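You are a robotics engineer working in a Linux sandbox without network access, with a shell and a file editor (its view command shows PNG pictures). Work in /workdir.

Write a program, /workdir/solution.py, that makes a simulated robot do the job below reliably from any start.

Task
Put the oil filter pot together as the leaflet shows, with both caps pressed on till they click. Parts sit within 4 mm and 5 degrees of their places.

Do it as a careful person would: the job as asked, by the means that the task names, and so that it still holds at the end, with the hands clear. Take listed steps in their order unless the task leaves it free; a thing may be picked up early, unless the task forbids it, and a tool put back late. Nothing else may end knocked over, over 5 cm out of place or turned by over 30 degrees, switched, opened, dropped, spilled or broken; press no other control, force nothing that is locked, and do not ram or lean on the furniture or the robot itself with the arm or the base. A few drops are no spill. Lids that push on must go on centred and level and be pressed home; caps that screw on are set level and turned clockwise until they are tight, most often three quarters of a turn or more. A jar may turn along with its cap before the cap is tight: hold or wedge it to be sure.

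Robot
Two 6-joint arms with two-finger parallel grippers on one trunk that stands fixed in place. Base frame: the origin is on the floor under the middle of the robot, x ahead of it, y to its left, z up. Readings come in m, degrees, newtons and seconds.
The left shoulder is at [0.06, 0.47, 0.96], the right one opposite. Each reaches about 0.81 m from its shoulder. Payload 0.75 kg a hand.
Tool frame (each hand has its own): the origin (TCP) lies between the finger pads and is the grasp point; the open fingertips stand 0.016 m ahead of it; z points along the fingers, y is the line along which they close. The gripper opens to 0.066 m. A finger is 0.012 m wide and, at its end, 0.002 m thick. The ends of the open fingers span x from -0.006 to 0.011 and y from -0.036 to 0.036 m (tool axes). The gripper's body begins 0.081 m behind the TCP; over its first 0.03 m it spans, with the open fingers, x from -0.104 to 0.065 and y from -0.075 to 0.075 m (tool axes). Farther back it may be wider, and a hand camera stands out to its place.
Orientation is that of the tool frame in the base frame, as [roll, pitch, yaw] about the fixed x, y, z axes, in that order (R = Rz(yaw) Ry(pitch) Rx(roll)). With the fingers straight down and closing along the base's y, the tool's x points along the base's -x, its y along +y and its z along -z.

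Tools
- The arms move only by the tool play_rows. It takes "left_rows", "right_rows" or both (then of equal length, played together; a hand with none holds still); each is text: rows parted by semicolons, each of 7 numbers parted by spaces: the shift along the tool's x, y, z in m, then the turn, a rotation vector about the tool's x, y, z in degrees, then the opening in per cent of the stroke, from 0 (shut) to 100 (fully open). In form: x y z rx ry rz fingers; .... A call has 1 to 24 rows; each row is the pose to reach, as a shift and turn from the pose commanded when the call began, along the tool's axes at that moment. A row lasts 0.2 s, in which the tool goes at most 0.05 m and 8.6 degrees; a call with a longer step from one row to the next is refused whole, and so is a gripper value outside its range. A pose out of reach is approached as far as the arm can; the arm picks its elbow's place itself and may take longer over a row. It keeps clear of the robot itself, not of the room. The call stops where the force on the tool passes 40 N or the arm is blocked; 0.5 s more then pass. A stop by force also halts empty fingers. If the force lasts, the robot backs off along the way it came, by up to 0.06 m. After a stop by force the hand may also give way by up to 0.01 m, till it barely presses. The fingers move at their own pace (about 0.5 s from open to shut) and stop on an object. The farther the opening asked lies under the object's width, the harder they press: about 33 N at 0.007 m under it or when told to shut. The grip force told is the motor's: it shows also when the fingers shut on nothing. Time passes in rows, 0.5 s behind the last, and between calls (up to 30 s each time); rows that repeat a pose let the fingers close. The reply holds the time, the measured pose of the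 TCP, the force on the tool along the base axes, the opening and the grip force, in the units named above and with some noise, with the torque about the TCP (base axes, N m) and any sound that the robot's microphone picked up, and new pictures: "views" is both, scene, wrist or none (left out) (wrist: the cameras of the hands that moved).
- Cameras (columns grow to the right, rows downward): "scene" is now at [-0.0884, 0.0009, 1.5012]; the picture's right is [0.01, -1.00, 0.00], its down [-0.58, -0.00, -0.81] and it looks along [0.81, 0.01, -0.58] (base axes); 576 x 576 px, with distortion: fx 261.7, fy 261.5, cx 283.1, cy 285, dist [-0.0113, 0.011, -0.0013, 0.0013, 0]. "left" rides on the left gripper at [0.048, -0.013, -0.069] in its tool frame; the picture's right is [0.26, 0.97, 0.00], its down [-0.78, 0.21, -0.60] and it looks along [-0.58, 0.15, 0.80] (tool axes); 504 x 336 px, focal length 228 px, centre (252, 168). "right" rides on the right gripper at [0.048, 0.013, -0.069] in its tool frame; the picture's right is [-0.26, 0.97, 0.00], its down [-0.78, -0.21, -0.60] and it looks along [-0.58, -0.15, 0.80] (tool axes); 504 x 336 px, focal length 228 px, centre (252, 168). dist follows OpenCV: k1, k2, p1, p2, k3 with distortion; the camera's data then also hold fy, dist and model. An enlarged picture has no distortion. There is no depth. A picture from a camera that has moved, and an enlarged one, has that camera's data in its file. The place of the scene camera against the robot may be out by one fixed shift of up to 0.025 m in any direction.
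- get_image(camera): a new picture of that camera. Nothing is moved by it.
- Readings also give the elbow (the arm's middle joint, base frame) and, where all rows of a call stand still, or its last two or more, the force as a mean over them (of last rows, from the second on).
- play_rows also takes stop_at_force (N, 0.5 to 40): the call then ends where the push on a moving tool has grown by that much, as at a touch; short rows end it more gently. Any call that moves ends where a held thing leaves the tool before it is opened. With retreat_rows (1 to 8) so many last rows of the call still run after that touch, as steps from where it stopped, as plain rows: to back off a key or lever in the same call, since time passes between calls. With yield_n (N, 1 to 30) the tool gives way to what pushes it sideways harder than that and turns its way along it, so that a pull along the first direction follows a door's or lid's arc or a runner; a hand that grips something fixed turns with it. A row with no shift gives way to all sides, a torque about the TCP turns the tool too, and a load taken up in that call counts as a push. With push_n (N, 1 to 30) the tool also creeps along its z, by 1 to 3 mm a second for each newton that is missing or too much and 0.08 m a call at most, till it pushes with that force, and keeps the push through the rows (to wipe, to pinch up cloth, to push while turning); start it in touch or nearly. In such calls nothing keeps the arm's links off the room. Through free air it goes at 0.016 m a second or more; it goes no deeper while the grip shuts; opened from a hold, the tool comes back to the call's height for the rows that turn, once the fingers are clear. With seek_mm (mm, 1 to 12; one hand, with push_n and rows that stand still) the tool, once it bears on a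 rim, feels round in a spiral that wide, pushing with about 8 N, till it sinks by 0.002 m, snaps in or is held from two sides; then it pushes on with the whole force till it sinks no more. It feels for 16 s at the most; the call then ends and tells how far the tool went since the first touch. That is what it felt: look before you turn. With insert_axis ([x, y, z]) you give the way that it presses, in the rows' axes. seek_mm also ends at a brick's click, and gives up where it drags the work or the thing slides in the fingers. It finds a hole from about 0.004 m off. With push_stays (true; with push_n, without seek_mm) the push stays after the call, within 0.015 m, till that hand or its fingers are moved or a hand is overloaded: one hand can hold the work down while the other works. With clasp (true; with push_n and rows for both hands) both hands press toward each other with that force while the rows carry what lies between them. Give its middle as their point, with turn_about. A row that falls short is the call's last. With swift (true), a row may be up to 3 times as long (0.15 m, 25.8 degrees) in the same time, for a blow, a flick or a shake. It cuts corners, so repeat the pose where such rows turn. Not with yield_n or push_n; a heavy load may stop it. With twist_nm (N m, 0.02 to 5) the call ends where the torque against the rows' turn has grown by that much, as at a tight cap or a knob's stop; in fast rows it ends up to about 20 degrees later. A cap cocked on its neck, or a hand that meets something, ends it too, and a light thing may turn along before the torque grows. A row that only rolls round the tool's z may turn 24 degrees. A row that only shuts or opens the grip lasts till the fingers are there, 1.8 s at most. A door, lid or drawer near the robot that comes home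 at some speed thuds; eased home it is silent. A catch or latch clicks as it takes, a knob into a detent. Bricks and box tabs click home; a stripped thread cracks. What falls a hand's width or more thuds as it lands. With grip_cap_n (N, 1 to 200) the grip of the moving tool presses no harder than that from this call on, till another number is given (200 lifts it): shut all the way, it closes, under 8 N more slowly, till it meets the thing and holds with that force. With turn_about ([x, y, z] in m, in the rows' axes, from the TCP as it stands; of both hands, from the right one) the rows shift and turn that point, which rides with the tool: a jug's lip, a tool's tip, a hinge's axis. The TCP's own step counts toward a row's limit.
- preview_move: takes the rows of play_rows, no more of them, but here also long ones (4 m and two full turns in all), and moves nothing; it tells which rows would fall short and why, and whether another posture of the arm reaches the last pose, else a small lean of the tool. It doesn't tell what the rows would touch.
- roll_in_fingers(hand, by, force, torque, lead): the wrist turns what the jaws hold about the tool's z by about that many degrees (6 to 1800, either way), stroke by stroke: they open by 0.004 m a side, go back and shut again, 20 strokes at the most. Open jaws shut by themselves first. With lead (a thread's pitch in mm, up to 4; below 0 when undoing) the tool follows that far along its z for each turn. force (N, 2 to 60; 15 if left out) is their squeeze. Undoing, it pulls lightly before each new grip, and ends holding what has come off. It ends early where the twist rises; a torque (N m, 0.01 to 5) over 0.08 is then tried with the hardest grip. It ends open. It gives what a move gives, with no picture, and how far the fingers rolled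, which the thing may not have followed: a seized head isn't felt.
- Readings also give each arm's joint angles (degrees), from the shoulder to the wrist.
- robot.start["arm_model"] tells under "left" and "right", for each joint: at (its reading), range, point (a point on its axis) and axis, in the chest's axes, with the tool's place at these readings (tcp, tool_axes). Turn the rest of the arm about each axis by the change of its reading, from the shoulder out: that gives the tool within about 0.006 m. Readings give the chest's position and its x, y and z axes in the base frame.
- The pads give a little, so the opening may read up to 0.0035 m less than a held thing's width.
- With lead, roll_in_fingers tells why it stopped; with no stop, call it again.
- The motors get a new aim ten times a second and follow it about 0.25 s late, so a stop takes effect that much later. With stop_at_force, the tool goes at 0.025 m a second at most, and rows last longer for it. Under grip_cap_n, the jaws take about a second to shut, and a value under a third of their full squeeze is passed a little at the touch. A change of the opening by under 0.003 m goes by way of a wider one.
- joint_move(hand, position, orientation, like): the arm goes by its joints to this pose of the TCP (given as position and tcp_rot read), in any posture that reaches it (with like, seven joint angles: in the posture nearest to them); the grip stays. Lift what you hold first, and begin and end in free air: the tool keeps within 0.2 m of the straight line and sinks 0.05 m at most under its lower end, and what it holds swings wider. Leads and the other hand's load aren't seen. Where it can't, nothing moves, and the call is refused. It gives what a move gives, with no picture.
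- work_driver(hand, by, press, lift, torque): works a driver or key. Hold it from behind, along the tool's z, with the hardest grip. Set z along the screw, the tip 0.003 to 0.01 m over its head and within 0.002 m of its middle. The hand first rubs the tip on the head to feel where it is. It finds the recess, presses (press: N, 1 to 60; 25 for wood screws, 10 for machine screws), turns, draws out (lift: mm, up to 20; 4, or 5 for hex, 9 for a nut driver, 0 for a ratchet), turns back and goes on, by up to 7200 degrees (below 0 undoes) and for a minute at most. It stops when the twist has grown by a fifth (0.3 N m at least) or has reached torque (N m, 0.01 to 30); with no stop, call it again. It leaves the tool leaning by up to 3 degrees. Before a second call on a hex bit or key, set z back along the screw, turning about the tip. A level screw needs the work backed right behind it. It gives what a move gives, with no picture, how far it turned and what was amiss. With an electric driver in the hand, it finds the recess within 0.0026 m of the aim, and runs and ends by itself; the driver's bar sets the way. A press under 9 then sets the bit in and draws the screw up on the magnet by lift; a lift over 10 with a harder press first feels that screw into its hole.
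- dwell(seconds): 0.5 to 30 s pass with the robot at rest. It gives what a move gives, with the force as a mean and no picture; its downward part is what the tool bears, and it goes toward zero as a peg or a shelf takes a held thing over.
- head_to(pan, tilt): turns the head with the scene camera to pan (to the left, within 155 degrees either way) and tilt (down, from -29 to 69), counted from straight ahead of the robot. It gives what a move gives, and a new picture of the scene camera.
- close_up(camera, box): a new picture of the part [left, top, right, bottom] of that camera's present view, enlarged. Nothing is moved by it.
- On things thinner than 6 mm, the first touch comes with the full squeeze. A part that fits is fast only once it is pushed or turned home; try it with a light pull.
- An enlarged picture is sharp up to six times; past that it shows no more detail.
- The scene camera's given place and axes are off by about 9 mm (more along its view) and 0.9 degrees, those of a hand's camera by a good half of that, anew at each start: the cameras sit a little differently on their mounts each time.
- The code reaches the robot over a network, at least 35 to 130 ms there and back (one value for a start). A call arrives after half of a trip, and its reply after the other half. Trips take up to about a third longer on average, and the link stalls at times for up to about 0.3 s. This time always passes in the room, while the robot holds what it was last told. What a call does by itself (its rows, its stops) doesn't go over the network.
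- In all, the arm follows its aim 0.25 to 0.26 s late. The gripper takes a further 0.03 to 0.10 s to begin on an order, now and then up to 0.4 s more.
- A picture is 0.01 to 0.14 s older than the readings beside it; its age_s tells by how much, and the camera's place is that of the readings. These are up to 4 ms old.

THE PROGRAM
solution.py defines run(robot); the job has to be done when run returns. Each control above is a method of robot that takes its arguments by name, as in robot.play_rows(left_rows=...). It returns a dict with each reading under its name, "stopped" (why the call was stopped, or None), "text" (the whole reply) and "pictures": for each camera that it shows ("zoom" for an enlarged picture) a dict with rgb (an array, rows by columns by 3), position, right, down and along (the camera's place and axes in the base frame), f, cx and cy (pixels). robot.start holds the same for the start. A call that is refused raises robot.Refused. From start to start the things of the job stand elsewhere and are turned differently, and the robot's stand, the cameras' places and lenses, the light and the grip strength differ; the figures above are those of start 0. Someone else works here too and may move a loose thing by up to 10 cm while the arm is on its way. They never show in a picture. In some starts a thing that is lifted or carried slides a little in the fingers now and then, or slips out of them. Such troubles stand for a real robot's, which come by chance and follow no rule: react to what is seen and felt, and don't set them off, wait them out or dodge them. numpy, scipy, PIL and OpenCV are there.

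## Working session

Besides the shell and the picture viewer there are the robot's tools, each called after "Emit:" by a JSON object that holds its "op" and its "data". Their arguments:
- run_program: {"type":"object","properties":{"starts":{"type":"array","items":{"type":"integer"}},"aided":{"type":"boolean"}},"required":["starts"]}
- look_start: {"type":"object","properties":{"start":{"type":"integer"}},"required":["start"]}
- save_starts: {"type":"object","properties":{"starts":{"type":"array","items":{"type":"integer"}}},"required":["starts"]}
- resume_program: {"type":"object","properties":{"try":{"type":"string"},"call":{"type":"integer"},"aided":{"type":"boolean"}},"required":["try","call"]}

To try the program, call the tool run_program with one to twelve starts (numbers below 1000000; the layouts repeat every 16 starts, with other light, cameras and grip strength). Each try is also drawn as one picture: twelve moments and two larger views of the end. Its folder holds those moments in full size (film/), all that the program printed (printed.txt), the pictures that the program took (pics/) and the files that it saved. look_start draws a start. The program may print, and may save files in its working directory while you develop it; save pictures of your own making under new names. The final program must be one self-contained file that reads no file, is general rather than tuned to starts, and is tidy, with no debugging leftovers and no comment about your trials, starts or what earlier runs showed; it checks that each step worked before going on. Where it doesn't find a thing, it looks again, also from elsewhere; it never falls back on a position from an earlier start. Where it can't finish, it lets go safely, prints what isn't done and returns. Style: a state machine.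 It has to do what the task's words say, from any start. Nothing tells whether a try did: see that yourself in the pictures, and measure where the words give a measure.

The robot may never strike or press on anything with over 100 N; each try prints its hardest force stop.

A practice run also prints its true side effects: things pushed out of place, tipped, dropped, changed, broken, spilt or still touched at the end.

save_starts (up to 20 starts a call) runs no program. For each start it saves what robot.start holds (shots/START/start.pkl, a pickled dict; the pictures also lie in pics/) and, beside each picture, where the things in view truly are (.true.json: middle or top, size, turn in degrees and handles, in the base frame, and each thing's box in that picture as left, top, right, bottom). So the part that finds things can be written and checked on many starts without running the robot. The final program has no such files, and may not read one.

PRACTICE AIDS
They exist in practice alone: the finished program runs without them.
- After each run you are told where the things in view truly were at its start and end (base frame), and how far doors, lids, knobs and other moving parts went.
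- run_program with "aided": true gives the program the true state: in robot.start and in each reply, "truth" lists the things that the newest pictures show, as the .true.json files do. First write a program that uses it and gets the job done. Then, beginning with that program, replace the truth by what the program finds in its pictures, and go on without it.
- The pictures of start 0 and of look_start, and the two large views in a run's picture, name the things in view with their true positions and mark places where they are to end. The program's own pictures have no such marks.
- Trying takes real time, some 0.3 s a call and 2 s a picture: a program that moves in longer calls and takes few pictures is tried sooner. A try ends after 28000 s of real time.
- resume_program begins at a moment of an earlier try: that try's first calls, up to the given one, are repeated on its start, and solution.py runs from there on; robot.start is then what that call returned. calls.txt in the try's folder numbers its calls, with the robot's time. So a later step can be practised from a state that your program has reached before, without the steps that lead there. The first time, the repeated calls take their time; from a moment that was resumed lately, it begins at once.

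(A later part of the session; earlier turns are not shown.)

```bash
cd /workdir; cat src/80_job.py
```

```text
# ---------------------------------------------------------------- the job

# Tool poses as x, y, z, azimuth and lean: where each hand waits, and from where it first looks over the board.
PARKED = {'left': (0.34, 0.50, 1.30, -15, 65), 'right': (0.30, -0.36, 1.32, 20, 65)}
SURVEY = {'left': [(0.34, 0.30, 1.18, -90, 30), (0.48, 0.31, 1.15, -80, 10), (0.42, 0.42, 1.17, -90, 0),
                   (0.39, 0.37, 1.16, 50, -10), (0.47, 0.38, 1.19, 100, -20)],
          'right': [(0.28, -0.23, 1.18, 20, 15), (0.32, -0.23, 1.2, 0, 15), (0.32, -0.15, 1.14, 70, 0),
                    (0.41, -0.17, 1.14, 80, 15)]}
# How often a state may be entered for one part.
PATIENCE = 24


class State(Enum):
    CALIBRATE = auto()
    SURVEY = auto()
    CHOOSE = auto()
    SEARCH = auto()
    APPROACH = auto()
    GRASP = auto()
    SLIDE_POT = auto()
    SET_DOWN = auto()
    CARRY = auto()
    ALIGN = auto()
    INSERT = auto()
    PRESS = auto()
    RELEASE = auto()
    INSPECT = auto()
    RECOVER = auto()
    GIVE_UP = auto()
    WITHDRAW = auto()
    DONE = auto()


def stance(x, y, z, azimuth, lean):
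    return frame((x, y, z), tool_rotation(azimuth, lean))


def rim_points(name, pose, rims=None):
    """Points just outside a part's rims."""
    return np.vstack([apply(pose, circle(radius + 0.002, height + 0.002, 12)) for radius, height in SHAPES[name].rims[:rims]])


class Job:
    """The state machine. Each state is a method of that name, which gives the next state.

    plan is the carry at hand, host the pose of its seat as the working hand sees it, and watching the hands that look on.
    depth is how far into its seat the part was let go, and refuted lists the places where a part was looked for in vain.
    """

    def __init__(self, robot):
        self.link = Link(robot)
        self.hands = [Hand(self.link, side) for side in ('left', 'right')]
        self.scene = Scene(self.hands)
        self.plan = self.host = self.depth = self.pot_goal = self.trouble = None
        self.watching, self.seat_sighting, self.refuted, self.counts = [], [], [], Counter()

    def step(self, state):
        try:
            if self.count(state) > PATIENCE:
                raise Trouble(f'the step {state.name} did not work in {PATIENCE} tries')
            return getattr(self, state.name.lower())()
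        except Dropped:
            return State.WITHDRAW if self.trouble else State.RECOVER
        except Trouble as trouble:
            print(f'Trouble: {trouble}.')
            self.trouble = trouble
            return {State.GIVE_UP: State.WITHDRAW, State.WITHDRAW: State.DONE}.get(state, State.GIVE_UP)

    def count(self, event):
        """Count an event, and tell how often it has happened since the last part was fitted."""
        self.counts[event, len(self.scene.fitted)] += 1
        return self.counts[event, len(self.scene.fitted)]

    # -- moving and looking

    def go(self, hand, goal):
        """Bring a hand to a pose by a free way, and check that it got there."""
        scene, plan = self.scene, self.plan
        for _ in range(3):
            corners, spare = route(scene, hand, goal, self.obstacles(hand), plan if hand.holding else None)
            note('go', hand.side, corners and len(corners), round(spare * 1000) if corners else None)
            if spare < -0.04:
                break
            stopped = hand.swing(corners)
            if separation(hand.pose, goal)[0] < 0.02:
                return
            note('short', stopped, self.link.readings['text'][-300:])
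            if stopped:
                hand.slide(raised(hand.pose, 0.05))
        raise Trouble(f'the {hand.side} hand finds no free way')

    def obstacles(self, hand):
        scene, plan = self.scene, self.plan
        if self.link.holds:
            scene.put(plan.name, plan.part)
        return scene.others(plan.name if hand.holding else None) + scene.partner(hand).bodies

    def make_room(self, hand, goal, *beyond):
        """Park the other hand if it is near this one's way to a pose, or near the poses beyond."""
        scene, partner, load = self.scene, self.scene.partner(hand), self.plan if hand.holding else None
        if not partner.holding and separation(partner.pose, stance(*PARKED[partner.side]))[0] > 0.05:
            way = [blend(hand.pose, goal, share) for share in (0.25, 0.5, 0.75, 1)] + list(beyond)
            rooms = [clearance(scene, hand, way, STROKE, bodies, load) for bodies in (partner.bodies, [])]
            if (rooms[0] < np.minimum(rooms[1], 0.015)).any():
                self.go(partner, stance(*PARKED[partner.side]))

    def travel(self, hand, goal, *beyond):
        self.make_room(hand, goal, *beyond)
        self.go(hand, goal)

    def face(self, hand, points, handy, taken=()):
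        """Bring a free hand to where it sees these points well."""
        self.obstacles(hand)
        merit, tool, seen = viewpoint(self.scene, hand, points, np.ones(len(points)), handy, taken)
        note('face', hand.side, round(merit, 2), seen is not None and seen.mean().round(2))
        hand.opening = STROKE
        if tool is not None and separation(tool, hand.pose)[0] > 0.002:
            self.travel(hand, tool)

    def look(self, hand, points=None):
        view = hand.look(points)
        view.bystanders = self.scene.partner(hand).bodies
        return view

    def look_closely(self, hand, name, pose):
        """The pose of a part that is expected at about this one, from an enlarged picture; None if it isn't there."""
        shape = SHAPES[name]
        view = self.look(hand, np.vstack([apply(pose, circle(shape.radius + 0.018, z, 12)) for z in (0, shape.height)]))
        found = self.scene.pinpoint(view, name, pose)
        note('closely', hand.side, name, found is not None and ((pose_vector(found) - pose_vector(pose)) * [1e3, 1e3, 1e3, 1, 1]).round(1))
        sketch(view, name, Fit(pose if found is None else found), [])
        return found

    def check_spout(self, hand, view):
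        """See how the pot is turned, from this view and from one that shows what it hides."""
        scene = self.scene
        around = apply(scene.poses['pot'], circle(SPOUT_OUT * MM, 0.09, 36))
        hidden = around[~unhidden(view, around, scene.before(view))]
        self.face(hand, np.vstack([around, hidden, hidden]), raised(hand.pose, 0.03))
        scene.find_spout([view, self.look(hand)], 0.05)

    # -- the part and its seat

    @property
    def seat(self):
        return SEATS[self.plan.name]

    def on_axis(self, height):
        """The point on the seat's axis at a height in mm above the pot's foot."""
        return apply(self.host, UP * (height - home_height(self.seat.host)) * MM)

    def height_of(self, part):
        return apply(inverse(self.host), part[:3, 3])[2] / MM + home_height(self.seat.host)

    def offset_of(self, part):
        """The shift that brings a part's foot onto the seat's axis."""
        return self.on_axis(self.height_of(part)) - part[:3, 3]

    def misfit_of(self, part):
        """How far a part is off the seat's axis, in mm and in degrees."""
        return np.linalg.norm(self.offset_of(part)) / MM, angle_between(part[:3, 2], self.host[:3, 2])

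    def over_seat(self, height):
        """The tool's pose that holds the part level on its seat's axis at this height."""
        part = self.plan.part
        return self.plan.tool_for(frame(self.on_axis(height), turn_onto(part[:3, 2], self.host[:3, 2]) @ part[:3, :3]))

    def measure(self, part, error):
        """See where a part and its seat are. Gives the part's pose, or None, and whether the seat was seen.

        A hand that only looks on stands still, so what it saw of the seat holds when the part comes to hide that.
        """
        plan, scene = self.plan, self.scene
        names, expected, sightings = (plan.name, self.seat.host), [part, self.host], []
        for hand in self.watching:
            foreign, poses = hand is not plan.hand, [part, self.host]
            view = self.look(hand, np.vstack([rim_points(*pair) for pair in zip(names, poses)]))
            for index, name in enumerate(names):
                others = scene.before(view, *names, 'pot') + [(SHAPES[names[1 - index]], poses[1 - index])]
                others += [(BODIES['pot'], scene.poses['pot'])] * ('pot' not in names)
                fit = refine(view, BODIES[name], poses[index], error + 0.005 * foreign, (5, 1.5)[index], others)
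                if index == 0 and fit.support < 0.6 and plan.hand.holding:
                    swivelled = [refine(view, BODIES[name], pose, 0.012, 6, others) for pose in plan.swivels()]
                    fit = max([fit] + [other for other in swivelled if other.credible and other.support > fit.support + 0.12],
                              key=lambda fit: fit.support)
                note('  ', hand.side, name, 'sup %.2f %.2f seen %.2f' % (fit.support, fit.least, fit.seen), ((pose_vector(fit.pose) - pose_vector(expected[index])) * [1e3, 1e3, 1e3, 1, 1]).round(1))
                sketch(view, name, fit, others)
                if not fit.credible:
                    continue
                sighting = index, SHAPES[name].radius, view.eye, fit, foreign
                if foreign and index:
                    if fit.score > 0.35 or not self.seat_sighting:
                        self.seat_sighting = [sighting]
                    continue
                sightings.append(sighting)
                if foreign:
                    poses = [fit.pose, shifted(self.host, (fit.pose - part)[:3, 3])]
                elif not index:
                    part = poses[0] = fit.pose
        seen = [index for index, *_ in sightings + self.seat_sighting]
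        part, self.host = combine(expected, [[0.01] * 3 + [10, 10], [error] * 3 + [0.7, 0.7]], sightings + self.seat_sighting)
        note('measured', seen, (self.offset_of(part) * 1000).round(1), round(self.height_of(part), 1), round(self.misfit_of(part)[1], 1))
        return part if 0 in seen else None, 1 in seen

    def call_observer(self):
        """Bring the other hand to where it sees the part and its seat."""
        plan, observer = self.plan, self.scene.partner(self.plan.hand)
        worker = hand_shape(round(HANDLING[plan.name].opening))
        taken = [(worker, plan.tool_for(plan.goal)), (worker, raised(plan.hand.pose, 0.02)),
                 (SHAPES[plan.name], frame(self.on_axis(self.seat.entry + HEADROOM)))]
        self.face(observer, np.vstack([rim_points(plan.name, plan.part, 2), rim_points(self.seat.host, self.host, 2),
                                       rim_points(self.seat.host, self.host, 1)]), observer.pose, taken)
        self.watching, self.seat_sighting = [plan.hand, observer], []

    def centre(self, within):
        """Nudge the held part to within some mm of its seat's axis."""
        plan = self.plan
        for _ in range(6):
            if self.misfit_of(plan.part)[0] < within:
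                break
            plan.hand.nudge(plan.part[:3, 3], 0.8 * self.offset_of(plan.part))
            note('nudged', (self.offset_of(plan.part) * 1000).round(1), round(self.height_of(plan.part), 1))

    def lose(self, name):
        self.scene.lost.add(name)
        return State.CHOOSE

    # -- the states

    def calibrate(self):
        """Find how each camera sits on its hand."""
        for hand in self.hands:
            for swerve in (0, -25, 25):
                x, y, z, azimuth, lean = PARKED[hand.side]
                hand.swing([hand.joints_for(stance(x, y, z, azimuth + swerve, lean - abs(swerve)))])
                if hand.find_fingers(hand.look(), False) and hand.find_fingers(hand.close_up([102, 30, 402, 230]), True):
                    break
            else:
                raise Trouble(f"the {hand.side} camera doesn't show the fingers")
        return State.SURVEY

    def survey(self):
        """Look over the board, calibrate the arms, and find the parts."""
        scene, views = self.scene, self.scene.surveyed
        for shift in ((0, 0, 0), (0.03, -0.05, 0.01), (-0.03, 0.05, 0.03)):
            for hand in self.hands:
                for spot in SURVEY[hand.side]:
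                    hand.swing([lifted(hand, shifted(stance(*spot), shift), 0)])
                    views.append(hand.look())
            scene.find_large(views)
            if all(name in scene.poses for name in LARGE):
                break
        if 'pot' not in scene.poses:
            raise Trouble("the pot isn't to be seen")
        scene.find_spout(views)
        scene.find_board(views)
        scene.learn_colours(views)
        for name in SMALL:
            scene.find_small(views, name)
        scene.lost.update(name for name in SEATS if name not in scene.poses)
        note({name: (pose[:3, 3] * 1000).round().tolist() for name, pose in scene.poses.items()}, scene.lost)
        return State.CHOOSE

    def choose(self):
        """Decide what to carry next, and where to."""
        scene = self.scene
        if scene.lost:
            return State.SEARCH
        if not scene.pending:
            return State.WITHDRAW
        name, plan = scene.pending[0], None
        if self.link.holds:
            plan = plan_held(scene, self.plan) or plan_set_aside(scene, self.plan)
        elif not scene.fitted and self.counts['pot moved', 0] < 4:
            plan, self.pot_goal = plan_ahead(scene, self.pot_goal)
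        plan = plan or plan_part(scene, name, 5 if self.count('planned') < 4 else AWKWARD)
        if not plan:
            raise Trouble(f'there is no way to bring the {name} to its place')
        self.plan = plan
        note('PLAN', plan.name, plan.hand.side, plan.final, round(plan.cost, 1), 'lean', round(180 - tilt_of(plan.in_hand)), (plan.goal[:3, 3] * 1000).round())
        if self.link.holds:
            return State.CARRY if plan.final else State.SET_DOWN
        return State.APPROACH

    def search(self):
        """Look for a lost part, first near where it was and then everywhere, till a close look confirms it."""
        scene = self.scene
        name = next(name for name in SHAPES if name in scene.lost)
        shown = scene.crown if name == 'pot' else name
        spots = np.vstack([feet for _, feet in scene.resting_places(shown, 0.03)][:1]) + UP * (SHAPES[shown].height + 0.004)
        chances = scene.chances(name, spots)
        for _ in range(6 if self.link.holds else 14):
            apart = np.linalg.norm(spots[:, None] - spots, axis=2)
            near = apart[((apart < 0.1) @ chances).argmax()] < 0.16
            choices = [(*viewpoint(scene, hand, spots[near], chances[near], hand.pose), hand)
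                       for hand in self.hands if not hand.holding]
            merit, tool, seen, hand = max(choices, key=lambda choice: choice[0])
            chances[near] *= 0.7
            if tool is None:
                continue
            chances[np.flatnonzero(near)[seen]] *= 0.2
            note('search', name, hand.side, round(merit, 2), seen.mean().round(2), np.average(spots[near], 0).round(2))
            hand.opening = STROKE
            if separation(tool, hand.pose)[0] > 0.002:
                self.travel(hand, tool)
            view = self.look(hand)
            fits = [fit for fit in scene.recognise(view, shown)
                    if all(other != name or level_distance(fit.pose, pose) > 0.012 for other, pose in self.refuted)]
            for fit in fits[:2]:
                found = self.look_closely(hand, shown, fit.pose)
                if found is not None:
                    scene.put(name, found @ frame(-UP * home_height(shown) * MM) if name == 'pot' else found)
                    if name == 'pot':
                        self.check_spout(hand, view)
                    return State.CHOOSE
        if self.refuted:
            self.refuted.clear()
            return State.SEARCH
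        if not self.link.holds:
            raise Trouble(f"the {name} isn't to be found")
        self.plan = plan_set_aside(scene, self.plan)
        return State.SET_DOWN

    def approach(self):
        """Bring the open hand over the part, and check that the part lies as was thought."""
        plan, scene = self.plan, self.scene
        hand, name = plan.hand, plan.name
        hand.opening = STROKE
        self.travel(hand, backed_off(plan.tool_for(plan.start), name), plan.tool_for(plan.start))
        found = self.look_closely(hand, name, plan.start)
        if found is None:
            scene.lost.add(name)
            self.face(hand, rim_points(name, plan.start, 1), raised(hand.pose, 0.08))
            found = self.look_closely(hand, name, plan.start)
        if found is None:
            self.refuted.append((name, plan.start))
            return State.SEARCH
        scene.put(name, found)
        distance, angle = separation(found, plan.start)
        if distance > 0.008 or angle > 6:
            return State.CHOOSE
        plan.start, pick = found, plan.tool_for(found)
        if separation(hand.pose, backed_off(pick, name))[0] > 0.02:
            self.travel(hand, backed_off(pick, name), pick)
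        return State.GRASP

    def grasp(self):
        """Go down round the part, grip it, and lift it."""
        plan = self.plan
        hand, name, handling, pick = plan.hand, plan.name, HANDLING[plan.name], plan.tool_for(plan.start)
        hand.opening = handling.opening * MM
        hand.settle(backed_off(pick, name, 0.8), 2 * MM, 3)
        hand.slide(backed_off(pick, name, 0.5))
        stopped = hand.slide(raised(pick, 0.003), 0.025, stop_at_force=12)
        if not stopped or separation(hand.pose, pick)[0] < 0.008:
            hand.settle(pick, 1.2 * MM, 3)
            hand.grip(handling.width * MM)
        note('down', bool(stopped), ((hand.pose - pick)[:3, 3] * 1000).round(1), hand.gap, hand.holding)
        if not hand.holding:
            hand.open(handling.opening * MM)
            hand.slide(backed_off(pick, name))
            self.refuted += [(name, plan.start)] * (self.count('missed') % 3 == 0)
            return self.lose(name)
        centred = plan.in_hand[1, 3]
        plan.in_hand = inverse(hand.pose) @ plan.start
        plan.in_hand[1, 3] = centred
        if name == 'pot':
            return State.SLIDE_POT
        above = (plan.start[2, 3] - BOARD_Z) / MM
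        low, high = (raised(hand.pose, rise * MM) for rise in (8, max(self.seat.entry + HEADROOM - above, 25) if above > 30 else 25))
        rooms = clearance(self.scene, hand, [low, high], hand.gap, self.scene.sure_others(name), plan)
        note('lift', (rooms * 1000).round())
        hand.slide(low if above < 30 and rooms[1] < min(rooms[0], 0.003) else high)
        return State.CARRY if plan.final else State.SET_DOWN

    def slide_pot(self):
        """Slide the pot along the board, which goes on bearing some of its weight, and then see where it stands."""
        plan = self.plan
        hand, goal = plan.hand, plan.tool_for(plan.goal)
        self.count('pot moved')
        self.make_room(hand, goal)
        stopped = hand.slide(raised(goal, 0.012), 0.05)
        note('slid', stopped, ((hand.pose - goal)[:3, 3] * 1000).round(1), hand.gap)
        hand.slide(shifted(hand.pose, (goal - hand.pose)[:3, 3] * [not stopped, not stopped, 1] - UP * 0.008), 0.03)
        note('slid', ((hand.pose - goal)[:3, 3] * 1000).round(1), hand.gap)
        self.scene.put('pot', shifted(plan.goal, (plan.part - plan.goal)[:3, 3] * [1, 1, 0]))
        hand.open(HANDLING['pot'].opening * MM)
        hand.slide(backed_off(hand.pose, 'pot'))
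        return self.lose('pot')

    def set_down(self):
        """Put the part down on the board."""
        plan = self.plan
        hand, down = plan.hand, plan.tool_for(plan.goal)
        self.travel(hand, raised(down, 0.025), down)
        hand.slide(raised(down, 0.012))
        hand.slide(raised(down, -0.004), 0.025, stop_at_force=7)
        note('set down', bool(self.link.readings['stopped']), ((hand.pose - down)[:3, 3] * 1000).round(1), hand.gap)
        self.scene.put(plan.name, shifted(plan.goal, (plan.part - plan.goal)[:3, 3] * [1, 1, 0]))
        hand.open(HANDLING[plan.name].opening * MM)
        hand.slide(backed_off(hand.pose, plan.name))
        return State.CHOOSE

    def carry(self):
        """Bring the part over its seat. The other hand looks on where the part hides its seat or has little play."""
        plan, pot = self.plan, self.scene.poses['pot']
        self.host = seat_pose(pot, plan.name, home_height(self.seat.host))
        self.watching, self.seat_sighting, self.link.sounds = [plan.hand], [], []
        down = plan.tool_for(plan.goal)
        aside = shifted(down, unit((plan.hand.shoulder - down[:3, 3]) * [1, 1, 0]) * 0.03 * (plan.name in LARGE))
        waiting = [raised(aside, (self.seat.entry + HEADROOM + extra - self.height_of(plan.goal)) * MM) for extra in (12, 6, 0)]
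        self.travel(plan.hand, next((tool for tool in waiting if plan.hand.leeway(tool) > 0), waiting[-1]), down)
        if plan.name in LARGE or self.seat.play < 3:
            self.call_observer()
        return State.ALIGN

    def align(self):
        """Measure how the part lies in the hand and over its seat, and correct till it is level and centred just above."""
        plan, seat, hand = self.plan, self.seat, self.plan.hand
        for turn_ in range(6):
            part, host_seen = self.measure(plan.part, 0.004 if turn_ else 0.009)
            if part is None or not (host_seen or turn_):
                return self.unseen(part)
            slid = separation(part, plan.part)
            plan.in_hand = inverse(hand.pose) @ part
            if slid[0] > 0.008 or slid[1] > 8:
                return State.CHOOSE
            (off, tilt), above = self.misfit_of(part), self.height_of(part) - seat.entry
            if above < 11 and off < seat.play * (0.4 + 0.1 * turn_) and tilt < 2.5 + turn_ / 2:
                return State.INSERT
            if above > 10 or off > 5 or tilt > 2.5:
                for height in (13, 6):
                    hand.slide(self.over_seat(seat.entry + height))
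            self.centre(0.3 * seat.play)
        hand.slide(self.over_seat(seat.entry + HEADROOM))
        return State.ALIGN

    def unseen(self, part):
        """What to do when the held part, or else its seat, didn't show."""
        plan = self.plan
        if len(self.watching) == 1:
            self.call_observer()
            return State.ALIGN
        if part is not None:
            return self.lose('pot')
        self.plan = plan_relay(self.scene, self.scene, plan.name, [plan.hold]) or plan_set_aside(self.scene, plan)
        return State.SET_DOWN

    def insert(self):
        """Lower the part onto its seat, and feel that it goes on.

        The joints' friction can set off a stop on force, so a stop only counts where the part sinks no further at its entry.
        """
        plan, seat, hand = self.plan, self.seat, self.plan.hand
        depth = self.height_of(plan.goal) if seat.release else seat.home + (-3 if plan.name in CAPS else 1)
        for force in (7, 7, 9, 11, 13):
            before, way = self.height_of(plan.part), self.on_axis(depth) - plan.part[:3, 3]
            entered = before < seat.entry - 8
            hand.slide(shifted(hand.pose, way * UP if entered else way), 0.02, stop_at_force=force if entered else 7)
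            note('inserted', bool(self.link.readings['stopped']), round(self.height_of(plan.part), 1), round(depth, 1), self.link.readings[hand.side + '_ft_force'], (self.offset_of(plan.part) * 1000).round(1), self.link.clicked)
            if not max(depth, seat.home) + 3.5 < self.height_of(plan.part) < max(before - 1.5, seat.entry - 12):
                break
        if self.height_of(plan.part) > max(seat.entry - 3.5, depth + 4):
            hand.slide(raised(hand.pose, (seat.entry + 12 - self.height_of(plan.part)) * MM))
            return State.ALIGN
        if plan.name in ('strainer', 'lid'):
            self.centre(0.5)
        return State.PRESS if plan.name in CAPS else State.RELEASE

    def press(self):
        """Press a cap, harder and harder, till it clicks."""
        plan, seat, hand = self.plan, self.seat, self.plan.hand
        for force in (9, 12, 15, 18, 22):
            if self.link.clicked or self.height_of(plan.part) < seat.home - 4:
                break
            hand.push(-UP, force, 1.6)
            note('push', force, round(self.height_of(plan.part), 1), self.link.readings[hand.side + '_ft_force'], (self.offset_of(plan.part) * 1000).round(1), self.link.clicked)
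        hand.push(-UP, 2, 1.6)
        note('eased', round(self.height_of(plan.part), 1), self.link.readings[hand.side + '_ft_force'], self.link.clicked)
        if self.link.clicked:
            return State.RELEASE
        hand.slide(raised(hand.pose, (seat.entry + HEADROOM - self.height_of(plan.part)) * MM))
        return State.ALIGN

    def release(self):
        """Let go, and rise clear of the part."""
        plan, hand = self.plan, self.plan.hand
        self.depth = self.seat.entry - self.height_of(plan.part)
        hand.open(HANDLING[plan.name].opening * MM)
        hand.slide(raised(hand.pose, max(self.depth + HEADROOM + 10, 0) * MM))
        return State.INSPECT

    def inspect(self):
        """Check that the part sits in its place. One that lies amiss is picked up again.

        Where its outline doesn't show, a cap must have clicked, and a ring must show its colour round the post.
        """
        plan, seat, scene = self.plan, self.seat, self.scene
        home = frame(self.on_axis(seat.home), self.host[:3, :3])
        scene.put(plan.name, home)
        plan.hand.open()
        part, _ = self.measure(home, 0.005)
        if part is None:
            self.watching, self.seat_sighting = [plan.hand], []
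            self.face(plan.hand, rim_points(plan.name, home, 1), raised(plan.hand.pose, 0.05))
            part, _ = self.measure(home, 0.009)
        if part is None and plan.name in CAPS:
            sits = self.link.clicked
        elif part is None:
            sits = plan.name in SMALL and self.depth > 3 and scene.looks_like(self.look(plan.hand), plan.name, home)
        else:
            (off, tilt), high = self.misfit_of(part), self.height_of(part) - seat.home
            cocked = 8 if plan.name in SMALL else min(0.4 * (seat.entry - seat.home), 6)
            leniency = 1 + 0.15 * (self.count('inspected') - 1)
            sits = off < (4 if plan.name in SMALL else 8) and max(high, 1.25 * tilt) < cocked * leniency
            sits &= self.link.clicked or plan.name not in CAPS
            scene.put(plan.name, part)
        note('SITS', plan.name, sits, self.link.clicked)
        if not sits:
            return self.lose(plan.name) if part is None else State.CHOOSE
        if seat.host != 'spout':
            scene.put('pot', shifted(scene.poses['pot'], (self.on_axis(0) - scene.place('pot')) * [1, 1, 0]))
        scene.fit(plan.name)
        return State.CHOOSE

    def recover(self):
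        """After a part has slipped out: see whether it fell into place, else look for it below where it was lost."""
        plan, scene = self.plan, self.scene
        hand, part = plan.hand, plan.part
        note('DROPPED', plan.name, (part[:3, 3] * 1000).round(), self.link.readings['stopped'], self.link.sounds)
        if plan.final and level_distance(part, plan.goal) < 0.015:
            return State.RELEASE
        hand.open(HANDLING[plan.name].opening * MM)
        hand.slide(raised(hand.pose, 0.03))
        scene.put(plan.name, frame((*part[:2, 3], BOARD_Z)))
        return self.lose(plan.name)

    def give_up(self):
        """Put down what a hand still holds."""
        if self.link.holds and self.plan.name == 'pot':
            self.plan.hand.open(HANDLING['pot'].opening * MM)
        elif self.link.holds:
            self.plan = plan_set_aside(self.scene, self.plan)
            self.set_down()
        return State.WITHDRAW

    def withdraw(self):
        """Take the hands clear, and tell what isn't done."""
        if self.scene.pending:
            print('Not done:', ', '.join(self.scene.pending) + ' not in place.')
        else:
            print('Done: all parts are in place, and both caps have clicked.')
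        for hand in self.hands if self.scene.board is not None else ():
            if not hand.holding:
                self.go(hand, stance(*PARKED[hand.side]))
        return State.DONE


def run(robot):
    job, state = Job(robot), State.CALIBRATE
    while state is not State.DONE:
        state = job.step(state)
```

```bash
cd /workdir; cat dev/mock.py; cat dev/mock2.py; cat dev/mk.sh; cat dev/devrun.py; cat dev/gist.sh
```

```text
# a toy world for trying the state machine offline
from cover import *
import json
START=load('008_start9')[0]['r']
class Mock:
    class Refused(Exception): pass
    def __init__(s,k,seed=0,troubles=()):
        s.rng=np.random.default_rng(seed); s.T=layout(k); s.board=s.T.pop('board'); s.troubles=dict(troubles)
        if 'clamp cap' not in s.T: s.T['clamp cap']=frame((*(s.T['pot'][:2,3]+(.1,.02)),COUNTER_Z))
        s.start=START; s.link=Link(s); s.arms={h:Hand(s.link,h) for h in('left','right')}
        s.q={h:a.joints for h,a in s.arms.items()}; s.cmd={h:a.reading for h,a in s.arms.items()}; s.gap={h:STROKE for h in s.arms}
        s.held={}; s.seated=[]; s.time=0; s.calls=0; s.pics=0; s.worst=(1,None); s.state=None; s.snapped=set(); s.carried=0
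        s.scene=Scene(list(s.arms.values())); s.scene.board=s.board; s.scene.poses=s.T
    def pose(s,h): return s.arms[h].forward(s.q[h])
    def floor(s,n,P):
        if n in SEATS and level_distance(P,seat_pose(s.T['pot'],n))<.012:
            return s.T['pot'][2,3]+(SEATS[n].home if level_distance(P,seat_pose(s.T['pot'],n))<SEATS[n].play*MM else SEATS[n].entry)*MM
        return BOARD_Z if (np.abs(apply(inverse(s.board),P[:3,3])[:2])<BOARD_HALF).all() else COUNTER_Z
    def let_go(s,h,scatter=0):
        n,_=s.held.pop(h); P=s.T[n]; z=s.floor(n,P)
        if n in SEATS and abs(z-s.T['pot'][2,3]-SEATS[n].home*MM)<1e-6: s.T[n]=seat_pose(s.T['pot'],n); s.seated.append(n)
        else:
            if P[2,3]-z>.006: note('   MOCK fell',n,round((P[2,3]-z)*1000))
            s.T[n]=frame((*P[:2,3],z),about_z(bearing(P[:,0])))
            if scatter: s.displace(n,scatter)
    def displace(s,n,d):
        for _ in range(2000):
            P=shifted(s.T[n],heading(s.rng.uniform(0,360))*s.rng.uniform(.3*d,d)); d+=.0001; P=frame((*P[:2,3],BOARD_Z),about_z(bearing(P[:,0])))
            if (np.abs(apply(inverse(s.board),P[:3,3])[:2])<BOARD_HALF-.5*SHAPES[n].radius).all() and all(np.linalg.norm(apply(p,sh.skin)[:,None,:2]-apply(P,SHAPES[n].skin)[:,:2],axis=2).min()>.01 and level_distance(p,P)>.06 for o,p in s.T.items() for sh in [SHAPES[o]] if o!=n and o not in s.seated and o not in [x[0] for x in s.held.values()]): break
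        note('   MOCK moved',n,((P-s.T[n])[:3,3]*1000).round()); s.T[n]=P
        for o in s.seated: s.T[o]=seat_pose(s.T['pot'],o)
    def play_rows(s,left_rows=None,right_rows=None,stop_at_force=None,push_n=None,insert_axis=None):
        h='left' if left_rows else 'right'; a=s.arms[h]; rows=np.array([r.split() for r in (left_rows or right_rows).split(';')],float)
        assert len(rows)<=24; base=s.cmd[h]; last=np.eye(4); stopped=None; heard=None; s.calls+=1; s.time+=.5
        steps=[frame(r[:3],turn(r[3:6])) for r in rows]
        for p,q in zip([np.eye(4)]+steps,steps):
            d,ang=separation(p,q)
            if d>.05 or ang>8.6: raise s.Refused('step %.3f %.1f'%(d,ang))
        for r,st in zip(rows,steps):
            s.time+=.2; s.cmd[h]=base@st; want=a.solve(s.cmd[h]); old=s.q[h]
            if (want<JOINT_LIMITS[0]-[3,3,20,3,4,3]).any() or (want>JOINT_LIMITS[1]+3).any(): note('   MOCK limit',want.round())
            band=DEAD_BAND*s.rng.uniform(.8,1.3,6); s.q[h]=np.clip(old,want-band,want+band); tool=s.pose(h)
            if h in s.held:
                n,ih=s.held[h]; P=tool@ih; low=s.floor(n,P)-P[2,3]
                if low>0 and P[2,3]<s.T[n][2,3]+1e-4:
                    tool=raised(tool,low); s.q[h]=a.solve(tool); P=tool@ih
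                    if stop_at_force and low>.003: stopped='force'; s.cmd[h]=raised(s.cmd[h],low-.002)
                s.carried+=np.linalg.norm((P-s.T[n])[:3,3]); s.T[n]=P
                if push_n and push_n>=12 and n in CAPS and n not in s.snapped and level_distance(P,seat_pose(s.T['pot'],n))<SEATS[n].play*MM: heard='snap'; s.snapped.add(n)
                if s.troubles.get(n)=='slide' and s.carried>.08: del s.troubles[n]; s.held[h]=(n,frame((0,0,.005),about_y(12))@ih); note('   MOCK slide')
                if s.troubles.get(n)=='slip' and s.carried>.08: del s.troubles[n]; s.let_go(h,.04); s.gap[h]=0; stopped='left the tool'
            elif not s.held:
                for n in list(s.troubles):
                    if s.troubles[n]=='move' and s.state=='APPROACH' and np.linalg.norm(tool[:3,3]-s.T[n][:3,3])<.16 and s.job.plan.name==n: del s.troubles[n]; s.displace(n,.1)
            if s.troubles.get('pot')=='move2' and s.state=='CARRY' and len(s.seated)==s.troubles.get('after',0): del s.troubles['pot']; s.displace('pot',.08)
            o=r[6]/100*STROKE
            if h in s.held and o>s.gap[h]: s.let_go(h); s.gap[h]=o
            elif h not in s.held and o<1e-6 and s.gap[h]>0:
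                s.gap[h]=0
                for n,P in s.T.items():
                    p=apply(inverse(P),apply(tool,(PINCH_X,0,.012))); H=HANDLING[n]
                    if abs(np.hypot(*p[:2])-abs(H.offsets[0])*MM)<.012 and H.tips[0]*MM-.002<p[2]<H.top*MM+.004 and n not in s.seated[:-1]:
                        ih=inverse(tool)@P; ih[1,3]=np.sign(ih[1,3])*abs(H.offsets[0])*MM; s.held[h]=(n,ih); s.gap[h]=(H.width-1)*MM; s.carried=0
                        if n in s.seated: s.seated.remove(n)
            elif h not in s.held: s.gap[h]=o
            s.check(h,tool)
            if stopped: break
        R=dict(stopped=stopped,text='')
        for k,a in s.arms.items(): R.update({k+'_position':s.pose(k)[:3,3],k+'_joint angles':np.insert(s.q[k],2,0),k+'_finger_gap':s.gap[k],k+'_ft_force':[0,0,0]})
        if heard: R['heard']=heard
        s.link.readings=R; return R
    def check(s,h,tool):
        if s.state=='CALIBRATE': return
        n=s.held[h][0] if h in s.held else None; other='left' if h=='right' else 'right'
        near=s.state in('GRASP','RELEASE','SET_DOWN','INSERT','PRESS','INSPECT','RECOVER','ALIGN')
        skip=[n]+([s.job.plan.name] if near else [])
        B=[(SHAPES[o],p) for o,p in s.T.items() if o not in skip]+[(hand_shape(round(s.gap[other]/MM)),s.pose(other))]
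        load=Plan(n,None,s.held[h][1],None,None,0,0) if n and s.state=='CARRY' else None
        c=clearance(s.scene,s.arms[h],[tool],s.gap[h],B,load)[0]
        if c<s.worst[0]: s.worst=(c,s.state,s.job.plan and s.job.plan.name,s.calls)
        if c<0: note('   MOCK touch',round(c*1000,1),s.state)
class LightView(Lens):
    def coarse(s,*a): return s
M=None
def look(hand,points=None):
    M.pics+=1; M.time+=.3; v=LightView(Hand.FOCAL,Hand.PICTURE/2,Hand.PICTURE,hand.pose@hand.mount); v.hand=hand; v.bystanders=[]
    for p in finger_pieces(hand.gap): v.hide(apply(hand.pose,p))
    return v
Hand.look=look; Hand.close_up=lambda h,b:look(h); Hand.find_fingers=lambda *a:True
def truth(n): return seat_pose(M.T['pot'],'spout cap',0) if n=='spout' else M.T[n]
def seen_fit(view,n,noise=.0004):
    P=truth(n); others=[(BODIES[o] if n=='spout' else SHAPES[o],p) for o,p in M.T.items() if o!=n and not (n in M.seated+['pot'] and 0)]+view.bystanders
    pts,_,seen=visible_outline(view,BODIES[n],others)(P)
    if len(pts)<12 or np.linalg.norm(P[:3,3]-view.eye)>(SIGHT if noise>.0005 else .75): return Fit(P)
    return Fit(shifted(P,M.rng.normal(0,noise,3)),.85,seen,np.diag([1e-7]*3+[.2]*3),.7)
def refine(view,shape,expected,error,tilt,others):
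    n=next(k for k,v in BODIES.items() if v is shape); f=seen_fit(view,n)
    if np.abs((f.pose-expected)[:3,3]).max()>error+.002 or angle_between(f.pose[:3,2],expected[:3,2])>2.5*tilt+3: return Fit(expected)
    f.pose=frame(f.pose[:3,3],turn_onto(expected[:3,2],f.pose[:3,2])@expected[:3,:3]); return f
def recognise(s,view,n,around=None,radius=None):
    list(s.resting_places(n,.02,around,radius)); f=seen_fit(view,n,.001)
    if n in M.seated and n not in s.fitted: return []
    f.pose=frame(f.pose[:3,3],turn_onto(UP,f.pose[:3,2]))
    return [f] if f.seen>.45 and (around is None or np.linalg.norm((f.pose[:3,3]-around)[:2])<radius) else []
Scene.recognise=recognise; Scene.looks_like=lambda *a:True; Scene.learn_colours=lambda *a:None
def find_large(s,V): s.poses={n:shifted(M.T[n],M.rng.normal(0,.0012,3)*[1,1,0]) for n in LARGE}
def find_spout(s,V,h=0): s.put('pot',frame(s.place('pot'),about_z(bearing(M.T['pot'][:,0])+M.rng.normal(0,1))))
def find_board(s,V): s.board=M.board
Scene.find_large,Scene.find_spout,Scene.find_board=find_large,find_spout,find_board
LOG=[]
def note(*a): LOG.append('%d '%(M.calls if M else 0)+' '.join(map(str,a)))
import lib; lib.refine=refine; lib.note=note
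def trial(k,seed=0,troubles=()):
    global M
    LOG.clear(); M=Mock(k,seed,troubles); job=M.job=Job(M); st=State.CALIBRATE; t0=time.time(); import io,contextlib,traceback; out=io.StringIO()
    try:
      with contextlib.redirect_stdout(out):
        while st is not State.DONE: M.state=st.name; note('==',st.name,'%.0f'%(time.time()-t0)); st=job.step(st)
    except Exception: note(traceback.format_exc()); out.write('EXC '+traceback.format_exc()[-400:])
    open('/tmp/mock%d_%d.txt'%(k,seed),'w').write('\n'.join(LOG)+'\n')
    print(k,seed,dict(troubles),'OK' if M.seated==list(SEATS) else 'FAIL '+out.getvalue(),'sim %.0fs calls %d pics %d cpu %.0f'%(M.time,M.calls,M.pics,time.time()-t0),'worst %.1f'%(M.worst[0]*1000),M.worst[1:],'searches',sum('== SEARCH' in l for l in LOG),flush=True)
if __name__=='__main__':
    for a in sys.argv[1:]:
        k,_,seed=a.partition(':'); seed=int(seed or 0); tr={}
        if seed:
            r=np.random.default_rng(seed*100+int(k)); tr={str(n):str(r.choice(['move','slip','slide'])) for n in r.choice(list(SEATS),3,replace=False)}
            if seed%2==0: tr.update(pot='move2',after=int(r.integers(0,8)))
        trial(int(k),seed,tr)
from mock import *
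import mock
for a in sys.argv[2:]:
    k,_,seed=a.partition(':'); trial(int(k),int(seed),{n:sys.argv[1] for n in SEATS}); sys.stdout.flush()
    if mock.M.seated!=list(SEATS): print('     ',{n:(p[:2,3]*1000).round().tolist() for n,p in mock.M.T.items() if n not in mock.M.seated},bearing(mock.M.T['pot'][:,0]),mock.M.board[:2,3])
#!/bin/bash
# usage: mk.sh [-r RUN CALL [STATE]] [extra.py ...]
cd /workdir; : > /tmp/resume.py
if [ "$1" = "-r" ]; then python3 - "$2" "$3" > /tmp/resume.py <<'P'
import sys,glob,pickle,base64
S=pickle.load(open(glob.glob(f'/workdir/runs/{sys.argv[1]}*')[0]+'/snaps.pkl','rb'))
c,_,st=sys.argv[2].partition(':')
s=[s for s in S if s[0]==int(c) and (not st or s[1]==st)][0]; print('RESUME = %r'%base64.b64encode(pickle.dumps(s))); print('resume',s[:2],file=sys.stderr)
P
shift 3; fi
cat src/*.py "$@" /tmp/resume.py dev/devrun.py > solution.py; python3 -c "import ast;ast.parse(open('solution.py').read())"


# ---- development wrapper (not part of the final program)
import pickle as _pickle, base64 as _b64, time as _time, traceback as _tb
np.set_printoptions(suppress=True, linewidth=200, legacy='1.25')
class Recorder:
    def __init__(s, robot):
        s._r = robot; s.start = robot.start; s.Refused = robot.Refused; s.log = []; s.truth = {}; s.tag = None; s.notes = []; s.snaps = []; s.sketches = []
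        s._note('start', {}, robot.start)
    def _note(s, name, kw, r):
        r = dict(r); r['pictures'] = {c: {**{k: v for k, v in p.items() if k != 'rgb'}, 'png': cv2.imencode('.png', p['rgb'])[1]} for c, p in (r.get('pictures') or {}).items()}
        s.log.append(dict(name=name, kw=kw, r=r, tag=s.tag))
        if r.get('heard'): note('HEARD', r['heard'])
        for k in r:
            if 'reach' in k: note('REACH', k, r[k])
    def __getattr__(s, name):
        def call(**kw):
            r = getattr(s._r, name)(**kw); s._note(name, kw, r); return r
        return call
    def save(s):
        _pickle.dump(s.log, open('log.pkl', 'wb')); _pickle.dump(s.snaps, open('snaps.pkl', 'wb')); _pickle.dump(s.sketches, open('sketches.pkl', 'wb'))
        open('notes.txt', 'w').write('\n'.join(s.notes) + '\n')
_rec = None
_first = 0
def note(*a):
    if _rec: _rec.notes.append('%d ' % (len(_rec.log) - 1 + _first) + ' '.join(map(str, a)))
def sketch(view, name, fit, others):
    p = visible_outline(view, BODIES[name], others)(fit.pose)[0]
    _rec.sketches.append((len(_rec.log) - 1, name, view.project(apply(fit.pose, p)), fit.pose, view.pose))
def _freeze(x):
    if isinstance(x, Hand): return ('hand', x.side)
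    if isinstance(x, Plan): return ('plan', {k: _freeze(v) for k, v in vars(x).items()})
    if isinstance(x, list): return [_freeze(v) for v in x]
    if isinstance(x, Fit): return ('fit', vars(x))
    if isinstance(x, tuple): return ('tuple', [_freeze(v) for v in x])
    if isinstance(x, Counter): return ('counter', {(str(k[0]), k[1]): v for k, v in x.items()})
    if isinstance(x, Exception): return str(x)
    return x
def _thaw(x, job):
    if isinstance(x, list): return [_thaw(v, job) for v in x]
    if isinstance(x, tuple) and x and isinstance(x[0], str):
        if x[0] == 'fit': return Fit(**x[1])
        if x[0] == 'tuple': return tuple(_thaw(v, job) for v in x[1])
        if x[0] == 'hand': return next(h for h in job.hands if h.side == x[1])
        if x[0] == 'plan': return Plan(**{k: _thaw(v, job) for k, v in x[1].items()})
        if x[0] == 'counter': return Counter({(State[k[0][6:]] if k[0].startswith('State.') else k[0], k[1]): v for k, v in x[1].items()})
    return x
def _snap(job):
    return _pickle.dumps(dict(job={k: _freeze(v) for k, v in vars(job).items() if k not in ('hands', 'scene', 'link')},
        scene={k: v for k, v in vars(job.scene).items() if k not in ('hands', 'surveyed')}, link=dict(sounds=job.link.sounds, holds=job.link.holds),
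        hands=[{k: v for k, v in vars(h).items() if k != 'link'} for h in job.hands]))
def _restore(robot, blob):
    d = _pickle.loads(blob); start = robot.start
    robot.start = {**start, 'pictures': {s: dict(position=[0, 0, 0], right=[1, 0, 0], down=[0, 1, 0], along=[0, 0, 1]) for s in ('left', 'right')}}
    job = Job(robot)
    for h, v in zip(job.hands, d['hands']): vars(h).update(v)
    vars(job.scene).update(d['scene']); vars(job.link).update(d['link']); vars(job).update({k: _thaw(v, job) for k, v in d['job'].items()})
    return job
def run(robot):
    global _rec, _first
    _rec = Recorder(robot); t0 = _time.time()
    try:
        if 'RESUME' in globals():
            _first, state, blob, readings = _pickle.loads(_b64.b64decode(RESUME)); state = State[state]
            if 'left_position' not in _rec.start: _rec.start = {**readings, **_rec.start}
            job = _restore(_rec, blob)
        else: job, state = Job(_rec), State.CALIBRATE
        while state is not State.DONE:
            _rec.tag = state.name; _rec.snaps.append((len(_rec.log) - 1 + _first, state.name, _snap(job), {k: v for k, v in job.link.readings.items() if k != 'pictures'}))
            note('==', state.name, '%.0fs cpu %.0f' % (_time.time() - t0, _time.process_time()))
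            if 'STOP' in globals() and STOP(job, state): break
            state = job.step(state)
        note('END', job.trouble)
    except Exception:
        note(_tb.format_exc()); raise
    finally: _rec.save()
#!/bin/bash
# gist.sh RUN...: plans, failed checks and other events
for r in "$@"; do for d in /workdir/runs/$r*; do echo "## $(basename $d)"; cut -c1-130 $d/notes.txt | grep "PLAN\|SITS\|closely.*False$\|search\|HEARD\|short\|DROP\|REACH\|down.*False$\|votes.* 0\.[0-4]" | grep -v "SITS [a-z ]* True\|HEARD snap" | sed 's/ lean /\//; s/\[.*//; s/PLAN //; s/ True / /; s/ False \([0-9]\)/ RELAY \1/; s/ left / L /; s/ right / R /' | tr '\n' ';'; echo; done; done
```

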